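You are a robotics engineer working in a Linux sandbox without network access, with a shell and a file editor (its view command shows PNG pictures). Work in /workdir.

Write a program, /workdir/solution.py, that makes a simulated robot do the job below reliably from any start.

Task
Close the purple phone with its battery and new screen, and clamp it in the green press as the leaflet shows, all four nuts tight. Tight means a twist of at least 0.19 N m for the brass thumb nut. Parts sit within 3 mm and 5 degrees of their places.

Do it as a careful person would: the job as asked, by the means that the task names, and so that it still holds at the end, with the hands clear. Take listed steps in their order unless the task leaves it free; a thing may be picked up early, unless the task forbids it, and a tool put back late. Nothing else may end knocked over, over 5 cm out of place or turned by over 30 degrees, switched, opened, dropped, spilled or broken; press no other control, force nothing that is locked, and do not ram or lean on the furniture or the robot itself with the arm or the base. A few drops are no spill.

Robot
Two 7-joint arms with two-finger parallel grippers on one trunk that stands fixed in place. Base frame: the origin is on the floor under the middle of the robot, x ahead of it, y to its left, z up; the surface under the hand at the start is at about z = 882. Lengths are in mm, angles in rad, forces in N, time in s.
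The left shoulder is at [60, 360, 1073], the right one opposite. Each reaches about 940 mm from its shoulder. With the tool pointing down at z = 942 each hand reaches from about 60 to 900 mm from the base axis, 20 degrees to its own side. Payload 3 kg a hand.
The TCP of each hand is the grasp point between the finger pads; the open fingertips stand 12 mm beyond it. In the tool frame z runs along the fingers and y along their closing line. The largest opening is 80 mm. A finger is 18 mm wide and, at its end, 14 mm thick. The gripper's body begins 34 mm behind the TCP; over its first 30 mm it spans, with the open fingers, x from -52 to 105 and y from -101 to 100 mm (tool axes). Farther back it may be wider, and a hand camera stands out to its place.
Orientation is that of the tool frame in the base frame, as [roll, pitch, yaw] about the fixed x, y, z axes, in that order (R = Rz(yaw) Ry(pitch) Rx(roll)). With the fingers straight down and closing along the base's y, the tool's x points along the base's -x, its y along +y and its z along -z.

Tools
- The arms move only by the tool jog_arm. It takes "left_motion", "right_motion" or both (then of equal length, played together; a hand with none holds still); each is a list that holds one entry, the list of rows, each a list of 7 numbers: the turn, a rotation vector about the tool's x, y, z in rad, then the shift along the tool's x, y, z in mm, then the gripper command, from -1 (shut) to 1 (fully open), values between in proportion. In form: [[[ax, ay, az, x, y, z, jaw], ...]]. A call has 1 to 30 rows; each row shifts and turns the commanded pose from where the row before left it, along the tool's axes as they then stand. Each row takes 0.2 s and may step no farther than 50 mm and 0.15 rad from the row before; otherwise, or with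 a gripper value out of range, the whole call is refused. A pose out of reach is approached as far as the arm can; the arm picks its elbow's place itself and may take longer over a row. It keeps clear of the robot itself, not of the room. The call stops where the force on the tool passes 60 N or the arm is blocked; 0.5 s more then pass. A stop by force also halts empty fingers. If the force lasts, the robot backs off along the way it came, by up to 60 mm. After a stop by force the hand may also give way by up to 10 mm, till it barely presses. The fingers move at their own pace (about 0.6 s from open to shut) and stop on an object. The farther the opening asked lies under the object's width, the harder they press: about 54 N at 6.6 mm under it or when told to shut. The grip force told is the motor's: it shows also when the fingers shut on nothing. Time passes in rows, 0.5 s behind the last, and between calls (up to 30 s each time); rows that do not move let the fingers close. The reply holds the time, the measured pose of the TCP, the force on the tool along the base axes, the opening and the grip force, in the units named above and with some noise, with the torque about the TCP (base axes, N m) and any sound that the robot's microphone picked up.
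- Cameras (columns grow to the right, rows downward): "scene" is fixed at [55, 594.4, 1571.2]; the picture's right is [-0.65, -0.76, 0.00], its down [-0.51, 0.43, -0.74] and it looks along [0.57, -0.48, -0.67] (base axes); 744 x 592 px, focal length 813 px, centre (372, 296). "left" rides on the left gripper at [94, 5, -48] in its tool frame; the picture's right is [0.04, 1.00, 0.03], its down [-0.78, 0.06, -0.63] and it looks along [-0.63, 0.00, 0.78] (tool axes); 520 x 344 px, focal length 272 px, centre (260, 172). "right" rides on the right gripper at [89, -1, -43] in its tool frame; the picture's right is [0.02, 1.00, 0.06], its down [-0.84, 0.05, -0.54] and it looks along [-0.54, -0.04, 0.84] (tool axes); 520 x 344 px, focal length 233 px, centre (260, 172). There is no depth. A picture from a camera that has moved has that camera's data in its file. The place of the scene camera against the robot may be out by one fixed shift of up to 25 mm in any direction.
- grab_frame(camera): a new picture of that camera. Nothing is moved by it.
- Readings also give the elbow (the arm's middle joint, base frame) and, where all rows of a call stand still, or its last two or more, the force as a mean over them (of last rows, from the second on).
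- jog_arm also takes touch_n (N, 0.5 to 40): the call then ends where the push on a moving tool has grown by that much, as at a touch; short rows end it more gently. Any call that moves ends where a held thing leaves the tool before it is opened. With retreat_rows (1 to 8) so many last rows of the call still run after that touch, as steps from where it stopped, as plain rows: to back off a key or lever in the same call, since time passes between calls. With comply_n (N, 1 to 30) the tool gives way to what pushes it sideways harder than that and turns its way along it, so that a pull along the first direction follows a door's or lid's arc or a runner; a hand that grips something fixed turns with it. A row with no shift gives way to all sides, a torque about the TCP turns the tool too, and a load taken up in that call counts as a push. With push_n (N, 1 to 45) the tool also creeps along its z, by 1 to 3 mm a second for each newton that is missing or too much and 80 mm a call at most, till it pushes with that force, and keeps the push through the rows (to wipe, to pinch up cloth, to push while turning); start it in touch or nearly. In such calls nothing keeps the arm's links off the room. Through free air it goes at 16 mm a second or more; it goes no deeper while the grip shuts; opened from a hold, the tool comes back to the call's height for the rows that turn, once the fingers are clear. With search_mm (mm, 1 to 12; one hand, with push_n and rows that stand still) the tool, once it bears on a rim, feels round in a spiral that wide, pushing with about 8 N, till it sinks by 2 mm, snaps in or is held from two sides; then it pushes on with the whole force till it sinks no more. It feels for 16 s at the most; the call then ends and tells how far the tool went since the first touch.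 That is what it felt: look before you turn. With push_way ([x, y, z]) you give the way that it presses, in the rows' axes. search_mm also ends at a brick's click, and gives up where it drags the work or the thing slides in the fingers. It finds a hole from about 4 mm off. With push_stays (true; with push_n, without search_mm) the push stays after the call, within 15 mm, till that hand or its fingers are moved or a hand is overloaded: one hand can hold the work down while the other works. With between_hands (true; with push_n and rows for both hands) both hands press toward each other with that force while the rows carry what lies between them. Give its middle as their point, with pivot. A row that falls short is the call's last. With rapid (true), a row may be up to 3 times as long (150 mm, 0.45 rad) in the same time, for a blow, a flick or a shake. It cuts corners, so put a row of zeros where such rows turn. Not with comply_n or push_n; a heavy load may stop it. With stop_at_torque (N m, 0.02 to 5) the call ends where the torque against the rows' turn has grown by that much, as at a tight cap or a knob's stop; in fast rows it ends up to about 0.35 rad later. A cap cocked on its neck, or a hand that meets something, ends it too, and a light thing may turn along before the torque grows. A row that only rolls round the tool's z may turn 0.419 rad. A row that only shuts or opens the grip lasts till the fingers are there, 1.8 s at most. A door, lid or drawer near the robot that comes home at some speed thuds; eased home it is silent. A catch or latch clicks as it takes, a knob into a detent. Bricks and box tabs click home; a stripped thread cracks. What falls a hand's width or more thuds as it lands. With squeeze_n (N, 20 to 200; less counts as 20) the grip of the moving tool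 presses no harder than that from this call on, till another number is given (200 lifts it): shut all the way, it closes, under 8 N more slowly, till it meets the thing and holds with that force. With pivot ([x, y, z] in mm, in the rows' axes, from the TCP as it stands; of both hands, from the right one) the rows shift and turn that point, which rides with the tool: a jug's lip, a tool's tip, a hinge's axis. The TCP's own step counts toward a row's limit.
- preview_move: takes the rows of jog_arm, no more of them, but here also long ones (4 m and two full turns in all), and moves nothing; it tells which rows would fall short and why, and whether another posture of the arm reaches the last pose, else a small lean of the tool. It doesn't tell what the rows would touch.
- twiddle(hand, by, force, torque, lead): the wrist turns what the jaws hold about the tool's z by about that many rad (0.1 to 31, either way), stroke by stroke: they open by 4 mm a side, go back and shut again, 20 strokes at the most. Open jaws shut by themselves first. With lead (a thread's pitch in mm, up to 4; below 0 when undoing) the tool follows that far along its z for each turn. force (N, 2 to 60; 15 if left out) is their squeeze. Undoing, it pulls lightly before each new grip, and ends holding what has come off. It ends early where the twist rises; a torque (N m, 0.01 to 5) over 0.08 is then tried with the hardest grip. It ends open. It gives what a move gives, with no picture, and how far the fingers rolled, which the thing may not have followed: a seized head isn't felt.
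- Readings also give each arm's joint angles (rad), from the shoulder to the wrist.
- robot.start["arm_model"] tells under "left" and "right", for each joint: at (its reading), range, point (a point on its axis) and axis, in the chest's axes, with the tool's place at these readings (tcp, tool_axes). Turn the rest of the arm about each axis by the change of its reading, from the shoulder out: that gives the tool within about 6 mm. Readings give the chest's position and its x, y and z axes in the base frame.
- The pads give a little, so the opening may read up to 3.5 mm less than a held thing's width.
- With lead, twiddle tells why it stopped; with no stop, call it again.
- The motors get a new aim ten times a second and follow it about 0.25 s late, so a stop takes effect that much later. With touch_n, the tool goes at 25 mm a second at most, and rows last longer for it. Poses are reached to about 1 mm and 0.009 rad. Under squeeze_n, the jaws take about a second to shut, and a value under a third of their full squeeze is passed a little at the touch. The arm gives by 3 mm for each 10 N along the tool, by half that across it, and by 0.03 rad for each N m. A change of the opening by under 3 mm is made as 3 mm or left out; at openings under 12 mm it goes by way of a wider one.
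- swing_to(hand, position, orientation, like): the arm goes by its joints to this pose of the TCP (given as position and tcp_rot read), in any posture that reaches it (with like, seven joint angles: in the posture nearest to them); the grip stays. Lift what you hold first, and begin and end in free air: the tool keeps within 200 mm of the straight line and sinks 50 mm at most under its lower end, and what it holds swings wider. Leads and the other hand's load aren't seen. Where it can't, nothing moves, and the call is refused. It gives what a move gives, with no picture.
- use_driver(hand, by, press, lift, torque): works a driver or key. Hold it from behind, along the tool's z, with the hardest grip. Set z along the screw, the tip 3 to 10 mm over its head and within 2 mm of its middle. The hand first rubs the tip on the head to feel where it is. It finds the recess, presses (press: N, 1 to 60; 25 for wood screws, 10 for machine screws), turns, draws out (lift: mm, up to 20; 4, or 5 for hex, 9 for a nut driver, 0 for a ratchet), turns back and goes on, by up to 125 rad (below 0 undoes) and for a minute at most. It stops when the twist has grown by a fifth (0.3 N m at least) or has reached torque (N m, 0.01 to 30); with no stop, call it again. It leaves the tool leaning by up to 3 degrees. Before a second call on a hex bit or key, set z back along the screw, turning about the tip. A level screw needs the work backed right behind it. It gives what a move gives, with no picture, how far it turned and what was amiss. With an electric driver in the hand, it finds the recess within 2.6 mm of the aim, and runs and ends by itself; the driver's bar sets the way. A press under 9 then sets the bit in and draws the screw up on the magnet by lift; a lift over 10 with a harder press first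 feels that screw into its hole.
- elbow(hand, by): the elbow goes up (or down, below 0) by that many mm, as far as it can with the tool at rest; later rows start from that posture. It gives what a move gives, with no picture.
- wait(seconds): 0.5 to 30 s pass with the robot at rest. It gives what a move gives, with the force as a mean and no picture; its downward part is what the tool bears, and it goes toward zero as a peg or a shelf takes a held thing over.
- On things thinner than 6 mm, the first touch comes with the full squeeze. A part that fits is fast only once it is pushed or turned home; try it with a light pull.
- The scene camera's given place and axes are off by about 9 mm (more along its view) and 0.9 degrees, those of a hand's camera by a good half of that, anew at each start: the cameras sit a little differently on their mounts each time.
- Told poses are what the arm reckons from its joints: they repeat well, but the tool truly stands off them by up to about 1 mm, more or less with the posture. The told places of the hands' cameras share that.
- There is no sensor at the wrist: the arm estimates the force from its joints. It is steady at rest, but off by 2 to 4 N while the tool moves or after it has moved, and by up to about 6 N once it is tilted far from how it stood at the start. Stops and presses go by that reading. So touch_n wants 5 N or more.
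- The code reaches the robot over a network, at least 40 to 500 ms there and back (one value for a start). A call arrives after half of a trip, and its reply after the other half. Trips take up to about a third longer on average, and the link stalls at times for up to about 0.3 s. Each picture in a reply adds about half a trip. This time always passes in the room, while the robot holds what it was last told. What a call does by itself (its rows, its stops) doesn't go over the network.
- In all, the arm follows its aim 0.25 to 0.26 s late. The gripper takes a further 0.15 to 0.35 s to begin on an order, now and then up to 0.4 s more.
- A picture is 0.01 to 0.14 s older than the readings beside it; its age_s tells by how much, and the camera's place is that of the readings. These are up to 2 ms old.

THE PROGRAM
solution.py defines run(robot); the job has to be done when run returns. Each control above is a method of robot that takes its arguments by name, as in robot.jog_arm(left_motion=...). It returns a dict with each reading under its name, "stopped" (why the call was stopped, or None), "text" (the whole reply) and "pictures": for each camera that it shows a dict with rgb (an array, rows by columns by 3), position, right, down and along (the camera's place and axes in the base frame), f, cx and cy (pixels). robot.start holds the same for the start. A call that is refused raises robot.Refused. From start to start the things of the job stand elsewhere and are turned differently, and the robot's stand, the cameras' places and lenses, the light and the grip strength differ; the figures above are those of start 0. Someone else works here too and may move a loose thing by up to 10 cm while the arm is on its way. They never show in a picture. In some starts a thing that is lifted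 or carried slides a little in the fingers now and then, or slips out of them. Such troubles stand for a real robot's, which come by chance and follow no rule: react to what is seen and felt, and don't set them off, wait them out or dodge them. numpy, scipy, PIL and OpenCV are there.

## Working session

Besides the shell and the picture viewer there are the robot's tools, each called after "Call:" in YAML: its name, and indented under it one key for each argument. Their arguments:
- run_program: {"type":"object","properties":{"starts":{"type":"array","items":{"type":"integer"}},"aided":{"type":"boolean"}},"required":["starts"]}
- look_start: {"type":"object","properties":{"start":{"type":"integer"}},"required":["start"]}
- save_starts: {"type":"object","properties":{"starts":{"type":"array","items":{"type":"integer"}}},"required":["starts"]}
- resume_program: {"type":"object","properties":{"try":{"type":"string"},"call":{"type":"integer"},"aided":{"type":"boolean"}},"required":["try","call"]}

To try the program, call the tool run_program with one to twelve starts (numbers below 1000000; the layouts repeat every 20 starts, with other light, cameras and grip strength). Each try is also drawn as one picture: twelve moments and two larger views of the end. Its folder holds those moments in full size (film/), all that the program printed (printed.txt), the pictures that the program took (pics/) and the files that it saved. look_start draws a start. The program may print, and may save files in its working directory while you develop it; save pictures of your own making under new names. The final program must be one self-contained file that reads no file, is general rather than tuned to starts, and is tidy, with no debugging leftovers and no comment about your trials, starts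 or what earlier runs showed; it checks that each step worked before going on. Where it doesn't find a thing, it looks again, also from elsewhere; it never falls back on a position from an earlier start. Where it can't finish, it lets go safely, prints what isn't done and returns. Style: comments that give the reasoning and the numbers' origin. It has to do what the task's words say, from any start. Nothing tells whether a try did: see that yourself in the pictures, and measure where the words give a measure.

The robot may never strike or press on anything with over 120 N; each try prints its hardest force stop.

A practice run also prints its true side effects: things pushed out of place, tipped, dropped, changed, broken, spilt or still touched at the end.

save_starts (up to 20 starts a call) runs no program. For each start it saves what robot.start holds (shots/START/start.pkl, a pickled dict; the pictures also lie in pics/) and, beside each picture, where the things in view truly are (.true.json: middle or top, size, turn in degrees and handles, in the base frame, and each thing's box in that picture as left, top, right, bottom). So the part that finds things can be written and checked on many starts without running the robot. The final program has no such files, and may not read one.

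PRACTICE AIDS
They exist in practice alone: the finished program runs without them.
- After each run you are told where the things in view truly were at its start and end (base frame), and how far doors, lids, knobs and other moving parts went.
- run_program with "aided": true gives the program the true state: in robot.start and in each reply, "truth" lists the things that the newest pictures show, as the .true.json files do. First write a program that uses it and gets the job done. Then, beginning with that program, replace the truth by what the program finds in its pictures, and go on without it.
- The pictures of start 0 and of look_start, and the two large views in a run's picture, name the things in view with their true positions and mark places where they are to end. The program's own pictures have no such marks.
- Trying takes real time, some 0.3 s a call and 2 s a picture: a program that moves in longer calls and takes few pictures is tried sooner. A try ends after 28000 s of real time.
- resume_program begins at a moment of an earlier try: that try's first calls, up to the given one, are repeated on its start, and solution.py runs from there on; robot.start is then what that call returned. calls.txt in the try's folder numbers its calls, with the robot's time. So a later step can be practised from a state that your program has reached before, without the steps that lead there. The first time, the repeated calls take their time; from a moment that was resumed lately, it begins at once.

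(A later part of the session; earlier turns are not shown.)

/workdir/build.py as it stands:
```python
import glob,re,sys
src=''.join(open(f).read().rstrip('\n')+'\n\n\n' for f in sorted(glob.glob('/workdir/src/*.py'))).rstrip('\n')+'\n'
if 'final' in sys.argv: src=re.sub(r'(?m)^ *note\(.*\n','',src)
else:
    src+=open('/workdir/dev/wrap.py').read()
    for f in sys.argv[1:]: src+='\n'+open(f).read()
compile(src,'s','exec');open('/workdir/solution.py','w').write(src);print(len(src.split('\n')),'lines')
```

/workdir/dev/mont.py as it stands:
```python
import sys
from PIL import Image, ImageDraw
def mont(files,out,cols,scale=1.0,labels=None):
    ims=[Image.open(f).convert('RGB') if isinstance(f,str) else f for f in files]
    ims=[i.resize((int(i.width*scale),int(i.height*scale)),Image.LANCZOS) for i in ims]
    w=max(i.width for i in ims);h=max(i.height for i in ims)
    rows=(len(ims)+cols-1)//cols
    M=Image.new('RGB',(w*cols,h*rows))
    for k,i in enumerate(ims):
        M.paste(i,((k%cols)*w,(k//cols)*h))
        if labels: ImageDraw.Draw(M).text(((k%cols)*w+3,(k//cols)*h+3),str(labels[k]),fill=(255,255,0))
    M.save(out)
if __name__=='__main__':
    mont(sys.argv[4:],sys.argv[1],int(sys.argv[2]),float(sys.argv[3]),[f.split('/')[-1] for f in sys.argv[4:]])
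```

```bash
cd /workdir && python build.py final && python dev/lint.py; awk 'length>120' solution.py | head; grep -n "note\|truth\|open(\|pickle" solution.py; cp solution.py tmp/final_045.py; cp -r src tmp/src_045; grep -n "def lies_flat" -A28 solution.py; grep -n "def measure(" -A10 solution.py; cat dev/layers.py
```

```text
1577 lines
unused candidates {'score'}
1384:    def lies_flat(self, bay):
1385-        """Whether the battery is down on the floor of its bay. It takes two views to tell heights this well."""
1386-        shots = [self.look_at_press(angle) for angle in (0.7, -0.7)]
1387-        self.follow_press(shots[-1])
1388-        phone, battery = Thing(PHONE, bay.host.pose), Thing(BATTERY, bay.pose)
1389-        for thing in (phone, battery):
1390-            self.scene.fit(thing, shots, SETTLED, NARROW)
1391-        _, _, height, roll, pitch, _ = step_between(phone.pose @ shift(*bay.offset), battery.pose)
1392-        return height + (abs(roll) * BATTERY.width + abs(pitch) * BATTERY.length) / 2 < 1.5  # half the bay's depth
1393-
1394-    def seat_battery(self, bay):
1395-        """The battery drops the last bit and may stay on the edge of its bay. The shut fingertips wiggle it home."""
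1396-        arm = self.arm
1397-        for reach in (2.5, 3.5, 4.5):
1398-            top = bay.pose @ shift(z=BATTERY.height + FINGERTIP) @ DOWN
1399-            arm.opening = 0.0
1400-            self.travel(arm, shift(z=20) @ top)
1401-            arm.feel(shift(z=-4) @ top, force=6, stride=2)
1402-            pressed = shift(z=arm.pose[2, 3] - arm.aim[2, 3] - 2.5) @ arm.aim  # the arm gives by this much at 8 N
1403-            cross = (0, 0), (1, 0), (-1, 0), (0, 0), (0, 1), (0, -1), (0, 0)
1404-            arm.play([pressed @ shift(reach * x, reach * y) for x, y in cross for _ in range(3)])
1405-            self.let_go()
1406-            if self.lies_flat(bay):
1407-                return
1408-        raise Trouble("the battery does not lie flat in its bay")
1409-
1410-    # ---- the nuts
1411-
1412-    def stroke(self, nut, angle, stride=ROW_ROLL, bear_down=False, **options):
654:    def measure(self, thing, shots, reaches=WIDE):
655-        """Fits a loose thing. Whether it lies askew or upside down can only be told from several shots."""
656-        starts = []
657-        if len(shots) > 1:
658-            leans = [turn(lean * np.cos(way), lean * np.sin(way)) for way in np.arange(8) * np.pi / 4
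659-                     for lean in {NUT: (0.7, 1.5, 2.3), SPACER: (0.7, 1.5)}.get(thing.model, (0.3, 0.65))]
660-            starts = [self.leaning(thing, lean) for lean in [turn()] + leans + [DOWN] * (thing.model is NUT)]
661-        share = self.fit(thing, shots, LYING if tilt(thing.pose) < 0.03 else ANYHOW, reaches)
662-        return self.refit(thing, shots, share, starts, ANYHOW)
663-
664-    def confirm(self, thing, shots, reaches=WIDE):
"""per run: last press view with the battery open, with the screen open, with bare spacers, and the last one"""
import sys,glob,json,numpy as np;sys.path.insert(0,'dev')
from mont import mont
from PIL import Image
ims=[];lab=[]
for d in sorted(sum([glob.glob(f'runs/{a}*') for a in sys.argv[1:]],[])):
    F=sorted(f for f in glob.glob(d+'/pics/*.png') if '/000_' not in f)
    F.sort(key=lambda f:int(f.split('/')[-1].split('_')[0]))
    J=[json.load(open(f[:-4]+'.json')) for f in F];P=np.array([j['position'] for j in J])
    n=(np.linalg.norm(P[:,None]-P[None],axis=2)<20).sum(1);c=P[n.argmax()]
    V=[f for f,p in zip(F,P) if np.linalg.norm(p-c)<28]
    def feat(f):
        a=np.asarray(Image.open(f).convert('RGB').rotate(180)).astype(float)[150:260,225:295];r,g,b=np.moveaxis(a,2,0)
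        return ((r-g)/(a.max(2)+20)>0.35).mean()
    red=[feat(f)>0.35 for f in V]
    last=max(i for i in range(len(V)) if red[i]);first=last
    while red[first-1]:first-=1
    def dark(f):
        a=np.asarray(Image.open(f).convert('L').rotate(180)).astype(float);return a[170:250,235:285].std()
    i=first-1;j=i-1
    while np.abs(np.asarray(Image.open(V[j]).convert('L').resize((65,43))).astype(float)-np.asarray(Image.open(V[i]).convert('L').resize((65,43))))[12:24,28:37].mean()<6:j-=1
    for f in (V[j],V[i],V[last],V[-1]):
        ims.append(Image.open(f).rotate(180).crop((165,100,355,344)));lab.append(d[-3:]+' '+f.split('/')[-1][:-4])
mont(ims,'tmp/a.png',8,0.98,lab)
```

Call:
run_program:
  starts: [250,251,252,253,254,255,256,257,258,259]

```text
start 250: the program ran to its end; ended at 1332 s after 679 calls; force stops 0; side effects: none; picture: runs/045_start250/film.png
truly, at the start (base frame, mm): green screen press middle [371.0, 126.0, 905.0], turned 1.0 degrees; red press pad middle [402.0, -100.0, 891.0], turned 3.0 degrees; open purple phone middle [408.0, 250.0, 893.0], turned 6.0 degrees; pouch battery middle [585.0, -117.0, 891.0], turned -3.0 degrees; replacement screen middle [397.0, -8.0, 889.0], turned 3.0 degrees; red press pad middle [592.0, -202.0, 891.0], turned 3.0 degrees; pressure plate middle [554.0, -9.0, 905.0], turned 6.0 degrees; nylon spacer middle [623.0, 270.0, 885.0], turned 131.0 degrees; nylon spacer middle [518.0, 147.0, 885.0], turned -130.0 degrees; nylon spacer middle [612.0, 172.0, 885.0], turned -9.0 degrees; nylon spacer middle [515.0, 213.0, 885.0], turned 11.0 degrees; brass thumb nut middle [559.0, 203.0, 888.0], turned 59.0 degrees; brass thumb nut middle [567.0, 257.0, 888.0], turned 45.0 degrees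; brass thumb nut middle [528.0, 78.0, 888.0], turned -61.0 degrees; brass thumb nut middle [619.0, 115.0, 888.0], turned -8.0 degrees; screen press leaflet middle [759.0, 77.0, 1004.0], turned -87.0 degrees
truly, at the end (base frame, mm): green screen press middle [371.0, 129.0, 905.0], turned 0.0 degrees; red press pad middle [372.0, 129.0, 893.0], turned 0.0 degrees; pressure plate middle [371.0, 129.0, 928.0], turned -1.0 degrees; nylon spacer middle [441.0, 171.0, 923.0], turned 130.0 degrees; nylon spacer middle [301.0, 171.0, 923.0], turned 10.0 degrees; nylon spacer middle [301.0, 87.0, 923.0], turned -10.0 degrees; nylon spacer middle [440.0, 88.0, 923.0], turned 11.0 degrees; brass thumb nut middle [441.0, 87.0, 934.0], turned -137.0 degrees; brass thumb nut middle [302.0, 88.0, 933.0], turned 114.0 degrees; brass thumb nut middle [302.0, 171.0, 933.0], turned -31.0 degrees; brass thumb nut middle [441.0, 171.0, 934.0], turned 129.0 degrees; bath lid middle [553.0, -434.0, 991.0], turned to -0.0 degrees (shut 0.0, open 105.0); bath run key middle [461.0, -500.0, 928.0], slid to -0.0 (shut 0.0, open 2.0); ultrasonic cleaning bath middle [528.0, -435.0, 931.0], turned -87.0 degrees; corroded circuit board middle [368.0, -284.0, 878.0], turned 100.0 degrees; corroded circuit board middle [363.0, -191.0, 878.0], turned 90.0 degrees
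truly, parts that move: bath lid turns from 0 (shut) to 105 (open) degrees: -0 at the start, -0 to -0 on the way, -0 at the end; bath run key slides from 0 (shut) to 2 (open) mm: -0 at the start, -0 to -0 on the way, -0 at the end
The phone is closed and clamped, all four nuts are tight.

start 251: the program ran to its end; ended at 867 s after 501 calls; force stops 0; side effects: none; picture: runs/045_start251/film.png
truly, at the start (base frame, mm): green screen press middle [434.0, 77.0, 909.0], turned 4.0 degrees; red press pad middle [449.0, -146.0, 897.0], turned -6.0 degrees; open purple phone middle [468.0, 187.0, 898.0], turned 1.0 degrees; pouch battery middle [625.0, -187.0, 894.0], turned -4.0 degrees; replacement screen middle [459.0, -56.0, 895.0], turned -6.0 degrees; red press pad middle [609.0, -272.0, 895.0], turned -8.0 degrees; pressure plate middle [635.0, -24.0, 908.0], turned -96.0 degrees; nylon spacer middle [707.0, 201.0, 890.0], turned -46.0 degrees; nylon spacer middle [682.0, 142.0, 890.0], turned -148.0 degrees; nylon spacer middle [715.0, 83.0, 890.0], turned 36.0 degrees; nylon spacer middle [593.0, 79.0, 890.0], turned -86.0 degrees; brass thumb nut middle [569.0, -166.0, 892.0], turned 4.0 degrees; brass thumb nut middle [645.0, 103.0, 892.0], turned 95.0 degrees; brass thumb nut middle [613.0, 186.0, 892.0], turned 71.0 degrees; brass thumb nut middle [608.0, 145.0, 892.0], turned 35.0 degrees; phone mat middle [468.0, 187.0, 887.0], turned -89.0 degrees
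truly, at the end (base frame, mm): green screen press middle [429.0, 78.0, 909.0], turned 4.0 degrees; red press pad middle [429.0, 78.0, 897.0], turned 4.0 degrees; pressure plate middle [428.0, 78.0, 931.0], turned -176.0 degrees; nylon spacer middle [499.0, 42.0, 927.0], turned -144.0 degrees; nylon spacer middle [364.0, 33.0, 926.0], turned 50.0 degrees; nylon spacer middle [358.0, 113.0, 926.0], turned -71.0 degrees; brass thumb nut middle [364.0, 33.0, 937.0], turned -83.0 degrees; brass thumb nut middle [500.0, 43.0, 937.0], turned -51.0 degrees; brass thumb nut middle [494.0, 124.0, 937.0], turned -132.0 degrees; brass thumb nut middle [358.0, 113.0, 936.0], turned -154.0 degrees; bath lid middle [557.0, -497.0, 996.0], turned to -0.0 degrees (shut 0.0, open 105.0); bath run key middle [455.0, -549.0, 933.0], slid to -0.0 (shut 0.0, open 2.0); corroded circuit board middle [395.0, -294.0, 882.0], turned 100.0 degrees; ultrasonic cleaning bath middle [531.0, -494.0, 936.0], turned -95.0 degrees; corroded circuit board middle [378.0, -238.0, 882.0], turned 98.0 degrees; phone mat middle [468.0, 187.0, 887.0], turned -89.0 degrees
truly, parts that move: bath lid turns from 0 (shut) to 105 (open) degrees: -0 at the start, -0 to -0 on the way, -0 at the end; bath run key slides from 0 (shut) to 2 (open) mm: -0 at the start, -0 to -0 on the way, -0 at the end
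The phone is closed and clamped, all four nuts are tight.

start 252: the program ran to its end; ended at 1178 s after 667 calls; force stops 0; side effects: none; picture: runs/045_start252/film.png
truly, at the start (base frame, mm): green screen press middle [421.0, 155.0, 899.0], turned -10.0 degrees; red press pad middle [407.0, -63.0, 885.0], turned -5.0 degrees; open purple phone middle [442.0, 298.0, 887.0], turned 1.0 degrees; pouch battery middle [587.0, -91.0, 885.0], turned -178.0 degrees; replacement screen middle [414.0, 25.0, 884.0], turned -5.0 degrees; red press pad middle [573.0, -181.0, 886.0], turned -6.0 degrees; pressure plate middle [602.0, 71.0, 899.0], turned -43.0 degrees; nylon spacer middle [662.0, 283.0, 880.0], turned 87.0 degrees; nylon spacer middle [666.0, 247.0, 880.0], turned 96.0 degrees; nylon spacer middle [591.0, 195.0, 880.0], turned -55.0 degrees; nylon spacer middle [606.0, 280.0, 880.0], turned 109.0 degrees; brass thumb nut middle [559.0, 251.0, 883.0], turned -82.0 degrees; brass thumb nut middle [556.0, 182.0, 883.0], turned -165.0 degrees; brass thumb nut middle [561.0, 310.0, 883.0], turned 133.0 degrees; brass thumb nut middle [647.0, 161.0, 883.0], turned -76.0 degrees; screen mat middle [410.0, -18.0, 877.0], turned -95.0 degrees
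truly, at the end (base frame, mm): green screen press middle [420.0, 155.0, 899.0], turned -9.0 degrees; pressure plate middle [420.0, 155.0, 921.0], turned -9.0 degrees; nylon spacer middle [493.0, 183.0, 917.0], turned 88.0 degrees; nylon spacer middle [480.0, 103.0, 917.0], turned 107.0 degrees; brass thumb nut middle [481.0, 103.0, 927.0], turned -117.0 degrees; brass thumb nut middle [359.0, 206.0, 927.0], turned -50.0 degrees; brass thumb nut middle [345.0, 126.0, 927.0], turned -37.0 degrees; brass thumb nut middle [494.0, 184.0, 927.0], turned 145.0 degrees; bath lid middle [524.0, -406.0, 985.0], turned to -0.0 degrees (shut 0.0, open 105.0); bath run key middle [423.0, -461.0, 923.0], slid to -0.0 (shut 0.0, open 2.0); ultrasonic cleaning bath middle [498.0, -404.0, 926.0], turned -95.0 degrees; corroded circuit board middle [335.0, -235.0, 872.0], turned 108.0 degrees; phone mat middle [442.0, 298.0, 877.0], turned -89.0 degrees; corroded circuit board middle [356.0, -161.0, 872.0], turned 60.0 degrees; steel drying tray middle [319.0, -691.0, 879.0], turned 85.0 degrees
truly, parts that move: bath lid turns from 0 (shut) to 105 (open) degrees: -0 at the start, -0 to -0 on the way, -0 at the end; bath run key slides from 0 (shut) to 2 (open) mm: -0 at the start, -0 to -0 on the way, -0 at the end
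The phone is closed and clamped, all four nuts are tight.

start 253: the program ran to its end; ended at 934 s after 465 calls; force stops 0; side effects: none; picture: runs/045_start253/film.png
truly, at the start (base frame, mm): green screen press middle [400.0, 66.0, 903.0], turned -1.0 degrees; red press pad middle [401.0, -138.0, 890.0], turned 4.0 degrees; open purple phone middle [364.0, 190.0, 891.0], turned 4.0 degrees; pouch battery middle [583.0, -158.0, 888.0], turned -176.0 degrees; replacement screen middle [396.0, -52.0, 888.0], turned 4.0 degrees; red press pad middle [587.0, -246.0, 889.0], turned 1.0 degrees; pressure plate middle [577.0, -21.0, 903.0], turned -118.0 degrees; nylon spacer middle [634.0, 229.0, 883.0], turned -85.0 degrees; nylon spacer middle [506.0, -151.0, 878.0], turned -113.0 degrees; nylon spacer middle [609.0, 129.0, 883.0], turned -47.0 degrees; nylon spacer middle [567.0, 223.0, 883.0], turned 121.0 degrees; brass thumb nut middle [579.0, 172.0, 886.0], turned -99.0 degrees; brass thumb nut middle [582.0, 100.0, 886.0], turned -25.0 degrees; brass thumb nut middle [533.0, 204.0, 886.0], turned 2.0 degrees; brass thumb nut middle [517.0, 120.0, 886.0], turned 170.0 degrees; screen mat middle [398.0, -94.0, 881.0], turned -86.0 degrees
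truly, at the end (base frame, mm): green screen press middle [400.0, 67.0, 903.0], turned -7.0 degrees; pressure plate middle [400.0, 67.0, 926.0], turned 173.0 degrees; nylon spacer middle [475.0, 99.0, 921.0], turned -84.0 degrees; nylon spacer middle [464.0, 17.0, 921.0], turned -128.0 degrees; brass thumb nut middle [474.0, 100.0, 932.0], turned -143.0 degrees; brass thumb nut middle [464.0, 17.0, 932.0], turned -140.0 degrees; brass thumb nut middle [326.0, 34.0, 932.0], turned -121.0 degrees; brass thumb nut middle [336.0, 117.0, 932.0], turned -9.0 degrees; bath lid middle [541.0, -469.0, 989.0], turned to -0.0 degrees (shut 0.0, open 105.0); bath run key middle [446.0, -533.0, 926.0], slid to -0.0 (shut 0.0, open 2.0); corroded circuit board middle [342.0, -335.0, 876.0], turned 38.0 degrees; ultrasonic cleaning bath middle [515.0, -470.0, 930.0], turned -89.0 degrees; corroded circuit board middle [359.0, -230.0, 876.0], turned -92.0 degrees; phone mat middle [364.0, 190.0, 881.0], turned -86.0 degrees; screen mat middle [398.0, -94.0, 881.0], turned -86.0 degrees
truly, parts that move: bath lid turns from 0 (shut) to 105 (open) degrees: -0 at the start, -0 to -0 on the way, -0 at the end; bath run key slides from 0 (shut) to 2 (open) mm: -0 at the start, -0 to -0 on the way, -0 at the end
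The phone is closed and clamped, all four nuts are tight.

start 254: the program ran to its end; ended at 1087 s after 552 calls; force stops 0; side effects: none; picture: runs/045_start254/film.png
truly, at the start (base frame, mm): green screen press middle [423.0, 185.0, 901.0], turned 11.0 degrees; red press pad middle [456.0, -27.0, 889.0], turned 20.0 degrees; open purple phone middle [404.0, 290.0, 890.0], turned 9.0 degrees; pouch battery middle [681.0, -21.0, 888.0], turned -147.0 degrees; replacement screen middle [425.0, 59.0, 887.0], turned 20.0 degrees; red press pad middle [707.0, -105.0, 889.0], turned 15.0 degrees; pressure plate middle [639.0, 129.0, 902.0], turned -91.0 degrees; nylon spacer middle [648.0, 346.0, 883.0], turned -71.0 degrees; nylon spacer middle [663.0, 308.0, 883.0], turned -66.0 degrees; nylon spacer middle [643.0, 283.0, 883.0], turned 129.0 degrees; nylon spacer middle [619.0, 244.0, 883.0], turned 7.0 degrees; brass thumb nut middle [602.0, 310.0, 885.0], turned -66.0 degrees; brass thumb nut middle [559.0, 237.0, 885.0], turned 58.0 degrees; brass thumb nut middle [520.0, 334.0, 885.0], turned -112.0 degrees; brass thumb nut middle [568.0, 277.0, 885.0], turned 146.0 degrees; screen mat middle [440.0, 17.0, 880.0], turned -70.0 degrees
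truly, at the end (base frame, mm): green screen press middle [423.0, 184.0, 901.0], turned 11.0 degrees; red press pad middle [423.0, 184.0, 890.0], turned 11.0 degrees; pressure plate middle [423.0, 184.0, 923.0], turned 11.0 degrees; nylon spacer middle [481.0, 235.0, 919.0], turned -69.0 degrees; nylon spacer middle [365.0, 132.0, 918.0], turned -76.0 degrees; nylon spacer middle [496.0, 157.0, 919.0], turned 122.0 degrees; nylon spacer middle [350.0, 211.0, 919.0], turned 6.0 degrees; brass thumb nut middle [481.0, 236.0, 929.0], turned -44.0 degrees; brass thumb nut middle [350.0, 211.0, 929.0], turned 70.0 degrees; brass thumb nut middle [365.0, 132.0, 929.0], turned -170.0 degrees; brass thumb nut middle [496.0, 157.0, 929.0], turned 168.0 degrees; corroded circuit board middle [510.0, -251.0, 875.0], turned 164.0 degrees; bath run key middle [639.0, -418.0, 925.0], slid to -0.0 (shut 0.0, open 2.0); bath lid middle [716.0, -333.0, 988.0], turned to -0.0 degrees (shut 0.0, open 105.0); corroded circuit board middle [455.0, -152.0, 875.0], turned 87.0 degrees; phone mat middle [404.0, 290.0, 880.0], turned -81.0 degrees
truly, parts that move: bath lid turns from 0 (shut) to 105 (open) degrees: -0 at the start, -0 to -0 on the way, -0 at the end; bath run key slides from 0 (shut) to 2 (open) mm: -0 at the start, -0 to -0 on the way, -0 at the end
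The phone is closed and clamped, all four nuts are tight.

start 255: the program ran to its end; ended at 1294 s after 693 calls; force stops 0; side effects: none; picture: runs/045_start255/film.png
truly, at the start (base frame, mm): green screen press middle [430.0, -12.0, 901.0], turned -19.0 degrees; red press pad middle [374.0, -211.0, 888.0], turned -2.0 degrees; open purple phone middle [470.0, 119.0, 889.0], turned -2.0 degrees; pouch battery middle [559.0, -273.0, 887.0], turned -11.0 degrees; replacement screen middle [377.0, -122.0, 886.0], turned -2.0 degrees; red press pad middle [544.0, -354.0, 888.0], turned -11.0 degrees; pressure plate middle [585.0, -140.0, 901.0], turned -101.0 degrees; nylon spacer middle [656.0, 72.0, 882.0], turned 165.0 degrees; nylon spacer middle [676.0, 10.0, 882.0], turned -130.0 degrees; nylon spacer middle [549.0, 11.0, 882.0], turned -105.0 degrees; nylon spacer middle [579.0, -30.0, 882.0], turned 172.0 degrees; brass thumb nut middle [617.0, 28.0, 885.0], turned 79.0 degrees; brass thumb nut middle [621.0, -14.0, 885.0], turned -107.0 degrees; brass thumb nut middle [585.0, 92.0, 885.0], turned 54.0 degrees; brass thumb nut middle [566.0, 38.0, 885.0], turned -38.0 degrees; press parts mat middle [583.0, -146.0, 879.0], turned -101.0 degrees
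truly, at the end (base frame, mm): green screen press middle [431.0, -13.0, 901.0], turned -18.0 degrees; red press pad middle [432.0, -13.0, 889.0], turned -18.0 degrees; open purple phone middle [431.0, -13.0, 896.0], turned -18.0 degrees; pouch battery middle [440.0, -16.0, 897.0], turned -18.0 degrees; replacement screen middle [431.0, -13.0, 900.0], turned -18.0 degrees; pressure plate middle [431.0, -14.0, 923.0], turned 162.0 degrees; nylon spacer middle [355.0, -31.0, 918.0], turned 156.0 degrees; nylon spacer middle [507.0, 4.0, 918.0], turned -131.0 degrees; nylon spacer middle [379.0, 46.0, 918.0], turned 6.0 degrees; nylon spacer middle [481.0, -72.0, 918.0], turned -56.0 degrees; brass thumb nut middle [507.0, 4.0, 929.0], turned 49.0 degrees; brass thumb nut middle [482.0, -72.0, 929.0], turned 65.0 degrees; brass thumb nut middle [355.0, -30.0, 928.0], turned -175.0 degrees; brass thumb nut middle [380.0, 46.0, 928.0], turned 96.0 degrees; bath lid middle [450.0, -579.0, 988.0], turned to -0.0 degrees (shut 0.0, open 105.0); corroded circuit board middle [306.0, -374.0, 875.0], turned 125.0 degrees
truly, parts that move: bath lid turns from 0 (shut) to 105 (open) degrees: -0 at the start, -0 to -0 on the way, -0 at the end
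The phone is closed and clamped, all four nuts are tight.

start 256: the program ran to its end; ended at 1219 s after 528 calls; force stops 0; side effects: none; picture: runs/045_start256/film.png
truly, at the start (base frame, mm): green screen press middle [340.0, 151.0, 914.0], turned 14.0 degrees; red press pad middle [404.0, -81.0, 900.0], turned 15.0 degrees; open purple phone middle [332.0, 269.0, 900.0], turned 8.0 degrees; pouch battery middle [588.0, -44.0, 898.0], turned 14.0 degrees; replacement screen middle [381.0, 6.0, 898.0], turned 15.0 degrees; red press pad middle [608.0, -125.0, 899.0], turned 14.0 degrees; pressure plate middle [554.0, 88.0, 913.0], turned -76.0 degrees; nylon spacer middle [540.0, 308.0, 893.0], turned 51.0 degrees; nylon spacer middle [563.0, 274.0, 893.0], turned 16.0 degrees; nylon spacer middle [467.0, 212.0, 893.0], turned 23.0 degrees; nylon spacer middle [475.0, 311.0, 893.0], turned -83.0 degrees; brass thumb nut middle [512.0, 254.0, 896.0], turned 104.0 degrees; brass thumb nut middle [524.0, 205.0, 896.0], turned 104.0 degrees; brass thumb nut middle [555.0, 237.0, 896.0], turned -156.0 degrees; brass thumb nut middle [456.0, 257.0, 896.0], turned 168.0 degrees; screen mat middle [392.0, -37.0, 890.0], turned -75.0 degrees
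truly, at the end (base frame, mm): green screen press middle [340.0, 151.0, 914.0], turned 14.0 degrees; pressure plate middle [339.0, 151.0, 937.0], turned -166.0 degrees; nylon spacer middle [399.0, 209.0, 932.0], turned 55.0 degrees; nylon spacer middle [280.0, 92.0, 932.0], turned -1.0 degrees; nylon spacer middle [260.0, 175.0, 932.0], turned 157.0 degrees; nylon spacer middle [420.0, 125.0, 932.0], turned -80.0 degrees; brass thumb nut middle [281.0, 92.0, 943.0], turned 103.0 degrees; brass thumb nut middle [420.0, 126.0, 943.0], turned -45.0 degrees; brass thumb nut middle [400.0, 209.0, 943.0], turned -83.0 degrees; brass thumb nut middle [260.0, 175.0, 943.0], turned 13.0 degrees; bath lid middle [619.0, -367.0, 999.0], turned to -0.0 degrees (shut 0.0, open 105.0); bath run key middle [541.0, -451.0, 936.0], slid to -0.0 (shut 0.0, open 2.0); corroded circuit board middle [388.0, -303.0, 885.0], turned 160.0 degrees; ultrasonic cleaning bath middle [594.0, -374.0, 939.0], turned -76.0 degrees; corroded circuit board middle [401.0, -193.0, 885.0], turned 167.0 degrees; phone mat middle [332.0, 269.0, 890.0], turned -82.0 degrees
truly, parts that move: bath lid turns from 0 (shut) to 105 (open) degrees: -0 at the start, -0 to -0 on the way, -0 at the end; bath run key slides from 0 (shut) to 2 (open) mm: -0 at the start, -0 to -0 on the way, -0 at the end
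The phone is closed and clamped, all four nuts are tight.

start 257: the program ran to its end; ended at 915 s after 503 calls; force stops 0; side effects: none; picture: runs/045_start257/film.png
truly, at the start (base frame, mm): green screen press middle [401.0, 19.0, 909.0], turned -13.0 degrees; red press pad middle [363.0, -204.0, 893.0], turned -16.0 degrees; open purple phone middle [437.0, 140.0, 895.0], turned -20.0 degrees; pouch battery middle [521.0, -247.0, 893.0], turned -29.0 degrees; replacement screen middle [389.0, -113.0, 892.0], turned -16.0 degrees; red press pad middle [504.0, -324.0, 894.0], turned -15.0 degrees; pressure plate middle [557.0, -116.0, 908.0], turned -161.0 degrees; nylon spacer middle [524.0, 0.0, 888.0], turned -21.0 degrees; nylon spacer middle [672.0, 94.0, 888.0], turned -160.0 degrees; nylon spacer middle [644.0, -21.0, 888.0], turned 55.0 degrees; nylon spacer middle [625.0, 92.0, 888.0], turned -66.0 degrees; brass thumb nut middle [618.0, 50.0, 891.0], turned -27.0 degrees; brass thumb nut middle [580.0, 4.0, 891.0], turned -179.0 degrees; brass thumb nut middle [563.0, 109.0, 891.0], turned 108.0 degrees; brass thumb nut middle [555.0, 50.0, 891.0], turned -161.0 degrees; bath lid middle [417.0, -562.0, 994.0], turned to -0.0 degrees (shut 0.0, open 105.0)
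truly, at the end (base frame, mm): green screen press middle [398.0, 23.0, 909.0], turned -63.0 degrees; pressure plate middle [398.0, 23.0, 932.0], turned 117.0 degrees; nylon spacer middle [404.0, 106.0, 927.0], turned -53.0 degrees; nylon spacer middle [469.0, -21.0, 927.0], turned 144.0 degrees; nylon spacer middle [392.0, -60.0, 927.0], turned 4.0 degrees; nylon spacer middle [328.0, 67.0, 927.0], turned -80.0 degrees; brass thumb nut middle [469.0, -21.0, 938.0], turned 39.0 degrees; brass thumb nut middle [393.0, -60.0, 938.0], turned 71.0 degrees; brass thumb nut middle [327.0, 67.0, 938.0], turned 81.0 degrees; brass thumb nut middle [403.0, 106.0, 938.0], turned 42.0 degrees; bath lid middle [417.0, -562.0, 994.0], turned to -0.0 degrees (shut 0.0, open 105.0); ultrasonic cleaning bath middle [392.0, -556.0, 934.0], turned -103.0 degrees; corroded circuit board middle [295.0, -303.0, 881.0], turned 74.0 degrees; corroded circuit board middle [258.0, -402.0, 881.0], turned 78.0 degrees; bath run key middle [310.0, -600.0, 931.0], slid to -0.0 (shut 0.0, open 2.0); screen mat middle [373.0, -166.0, 885.0], turned -107.0 degrees
truly, parts that move: bath lid turns from 0 (shut) to 105 (open) degrees: -0 at the start, -0 to -0 on the way, -0 at the end; bath run key slides from 0 (shut) to 2 (open) mm: -0 at the start, -0 to -0 on the way, -0 at the end
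The phone is closed and clamped, all four nuts are tight.

start 258: the program ran to its end; ended at 1573 s after 708 calls; force stops 0; side effects: none; picture: runs/045_start258/film.png
truly, at the start (base frame, mm): green screen press middle [360.0, 277.0, 912.0], turned 13.0 degrees; red press pad middle [378.0, 69.0, 898.0], turned 13.0 degrees; open purple phone middle [336.0, 386.0, 900.0], turned 16.0 degrees; pouch battery middle [592.0, 65.0, 897.0], turned 160.0 degrees; replacement screen middle [358.0, 155.0, 897.0], turned 13.0 degrees; red press pad middle [614.0, -25.0, 898.0], turned 12.0 degrees; pressure plate middle [534.0, 228.0, 911.0], turned -69.0 degrees; nylon spacer middle [548.0, 435.0, 893.0], turned 93.0 degrees; nylon spacer middle [589.0, 393.0, 893.0], turned -109.0 degrees; nylon spacer middle [455.0, 391.0, 893.0], turned 93.0 degrees; nylon spacer middle [505.0, 444.0, 893.0], turned 9.0 degrees; brass thumb nut middle [526.0, 359.0, 896.0], turned -159.0 degrees; brass thumb nut middle [598.0, 334.0, 896.0], turned 73.0 degrees; brass thumb nut middle [478.0, 421.0, 896.0], turned 152.0 degrees; brass thumb nut middle [473.0, 321.0, 896.0], turned 157.0 degrees; phone mat middle [336.0, 386.0, 890.0], turned -74.0 degrees
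truly, at the end (base frame, mm): green screen press middle [361.0, 272.0, 912.0], turned 12.0 degrees; pressure plate middle [361.0, 271.0, 934.0], turned 11.0 degrees; nylon spacer middle [303.0, 219.0, 929.0], turned 95.0 degrees; nylon spacer middle [418.0, 324.0, 929.0], turned -111.0 degrees; nylon spacer middle [286.0, 297.0, 929.0], turned 95.0 degrees; nylon spacer middle [434.0, 246.0, 929.0], turned 12.0 degrees; brass thumb nut middle [434.0, 246.0, 940.0], turned -26.0 degrees; brass thumb nut middle [418.0, 325.0, 939.0], turned -115.0 degrees; brass thumb nut middle [303.0, 219.0, 939.0], turned -112.0 degrees; brass thumb nut middle [287.0, 297.0, 939.0], turned 41.0 degrees; bath run key middle [546.0, -325.0, 936.0], slid to -0.0 (shut 0.0, open 2.0); bath lid middle [626.0, -243.0, 999.0], turned to -0.0 degrees (shut 0.0, open 105.0); ultrasonic cleaning bath middle [601.0, -249.0, 940.0], turned -77.0 degrees; corroded circuit board middle [384.0, -150.0, 886.0], turned 96.0 degrees; phone mat middle [336.0, 386.0, 890.0], turned -74.0 degrees; steel drying tray middle [514.0, -575.0, 892.0], turned 103.0 degrees
truly, parts that move: bath lid turns from 0 (shut) to 105 (open) degrees: -0 at the start, -0 to -0 on the way, -0 at the end; bath run key slides from 0 (shut) to 2 (open) mm: -0 at the start, -0 to -0 on the way, -0 at the end
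The phone is closed and clamped, all four nuts are tight.

start 259: the program ran to its end; ended at 940 s after 534 calls; force stops 0; side effects: none; picture: runs/045_start259/film.png
truly, at the start (base frame, mm): green screen press middle [425.0, 247.0, 907.0], turned 3.0 degrees; red press pad middle [459.0, 11.0, 891.0], turned 13.0 degrees; open purple phone middle [356.0, 353.0, 893.0], turned 7.0 degrees; pouch battery middle [669.0, 47.0, 890.0], turned 15.0 degrees; replacement screen middle [440.0, 98.0, 890.0], turned 13.0 degrees; red press pad middle [690.0, -32.0, 891.0], turned 15.0 degrees; pressure plate middle [635.0, 177.0, 905.0], turned -75.0 degrees; nylon spacer middle [623.0, 411.0, 886.0], turned -96.0 degrees; nylon spacer middle [525.0, 414.0, 881.0], turned -14.0 degrees; nylon spacer middle [642.0, 363.0, 886.0], turned -174.0 degrees; nylon spacer middle [570.0, 392.0, 886.0], turned 160.0 degrees; brass thumb nut middle [592.0, 341.0, 889.0], turned 105.0 degrees; brass thumb nut middle [604.0, 294.0, 889.0], turned 105.0 degrees; brass thumb nut middle [538.0, 293.0, 889.0], turned 163.0 degrees; brass thumb nut middle [663.0, 309.0, 889.0], turned -12.0 degrees; phone mat middle [356.0, 353.0, 883.0], turned -83.0 degrees
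truly, at the end (base frame, mm): green screen press middle [425.0, 246.0, 907.0], turned 3.0 degrees; pressure plate middle [424.0, 246.0, 930.0], turned 3.0 degrees; nylon spacer middle [493.0, 291.0, 925.0], turned -104.0 degrees; nylon spacer middle [497.0, 207.0, 925.0], turned 163.0 degrees; brass thumb nut middle [498.0, 207.0, 936.0], turned 175.0 degrees; brass thumb nut middle [494.0, 292.0, 936.0], turned 28.0 degrees; bath run key middle [626.0, -353.0, 929.0], slid to -0.0 (shut 0.0, open 2.0); corroded circuit board middle [455.0, -190.0, 879.0], turned 124.0 degrees; phone mat middle [356.0, 353.0, 883.0], turned -83.0 degrees; bath lid middle [704.0, -269.0, 992.0], turned to -0.0 degrees (shut 0.0, open 105.0); ultrasonic cleaning bath middle [678.0, -276.0, 932.0], turned -76.0 degrees; corroded circuit board middle [465.0, -98.0, 879.0], turned 94.0 degrees; steel drying tray middle [601.0, -604.0, 885.0], turned 104.0 degrees
truly, parts that move: bath lid turns from 0 (shut) to 105 (open) degrees: -0 at the start, -0 to -0 on the way, -0 at the end; bath run key slides from 0 (shut) to 2 (open) mm: -0 at the start, -0 to -0 on the way, -0 at the end
The phone is closed and clamped, all four nuts are tight.
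```

```bash
cd /workdir && ls && ls runs 2>/dev/null | tail -30; cat dev/layers.py
```

```text
build.py
dev
pics
runs
shots
solution.py
src
start0
tmp
035_start215
036_start213
037_start156
037_start205
037_start213
037_start215
038_start156
039_start156
040_start213
041_start135
042_start150
043_start205
044_start150
044_start156
044_start221
044_start223
044_start226
044_start228
044_start232
044_start235
045_start250
045_start251
045_start252
045_start253
045_start254
045_start255
045_start256
045_start257
045_start258
045_start259
"""per run: last press view with the battery open, with the screen open, with bare spacers, and the last one"""
import sys,glob,json,numpy as np;sys.path.insert(0,'dev')
from mont import mont
from PIL import Image
ims=[];lab=[]
for d in sorted(sum([glob.glob(f'runs/{a}*') for a in sys.argv[1:]],[])):
    F=sorted(f for f in glob.glob(d+'/pics/*.png') if '/000_' not in f)
    F.sort(key=lambda f:int(f.split('/')[-1].split('_')[0]))
    J=[json.load(open(f[:-4]+'.json')) for f in F];P=np.array([j['position'] for j in J])
    n=(np.linalg.norm(P[:,None]-P[None],axis=2)<20).sum(1);c=P[n.argmax()]
    V=[f for f,p in zip(F,P) if np.linalg.norm(p-c)<28]
    def feat(f):
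        a=np.asarray(Image.open(f).convert('RGB').rotate(180)).astype(float)[150:260,225:295];r,g,b=np.moveaxis(a,2,0)
        return ((r-g)/(a.max(2)+20)>0.35).mean()
    red=[feat(f)>0.35 for f in V]
    last=max(i for i in range(len(V)) if red[i]);first=last
    while red[first-1]:first-=1
    def dark(f):
        a=np.asarray(Image.open(f).convert('L').rotate(180)).astype(float);return a[170:250,235:285].std()
    i=first-1;j=i-1
    while np.abs(np.asarray(Image.open(V[j]).convert('L').resize((65,43))).astype(float)-np.asarray(Image.open(V[i]).convert('L').resize((65,43))))[12:24,28:37].mean()<6:j-=1
    for f in (V[j],V[i],V[last],V[-1]):
        ims.append(Image.open(f).rotate(180).crop((165,100,355,344)));lab.append(d[-3:]+' '+f.split('/')[-1][:-4])
mont(ims,'tmp/a.png',8,0.98,lab)
```

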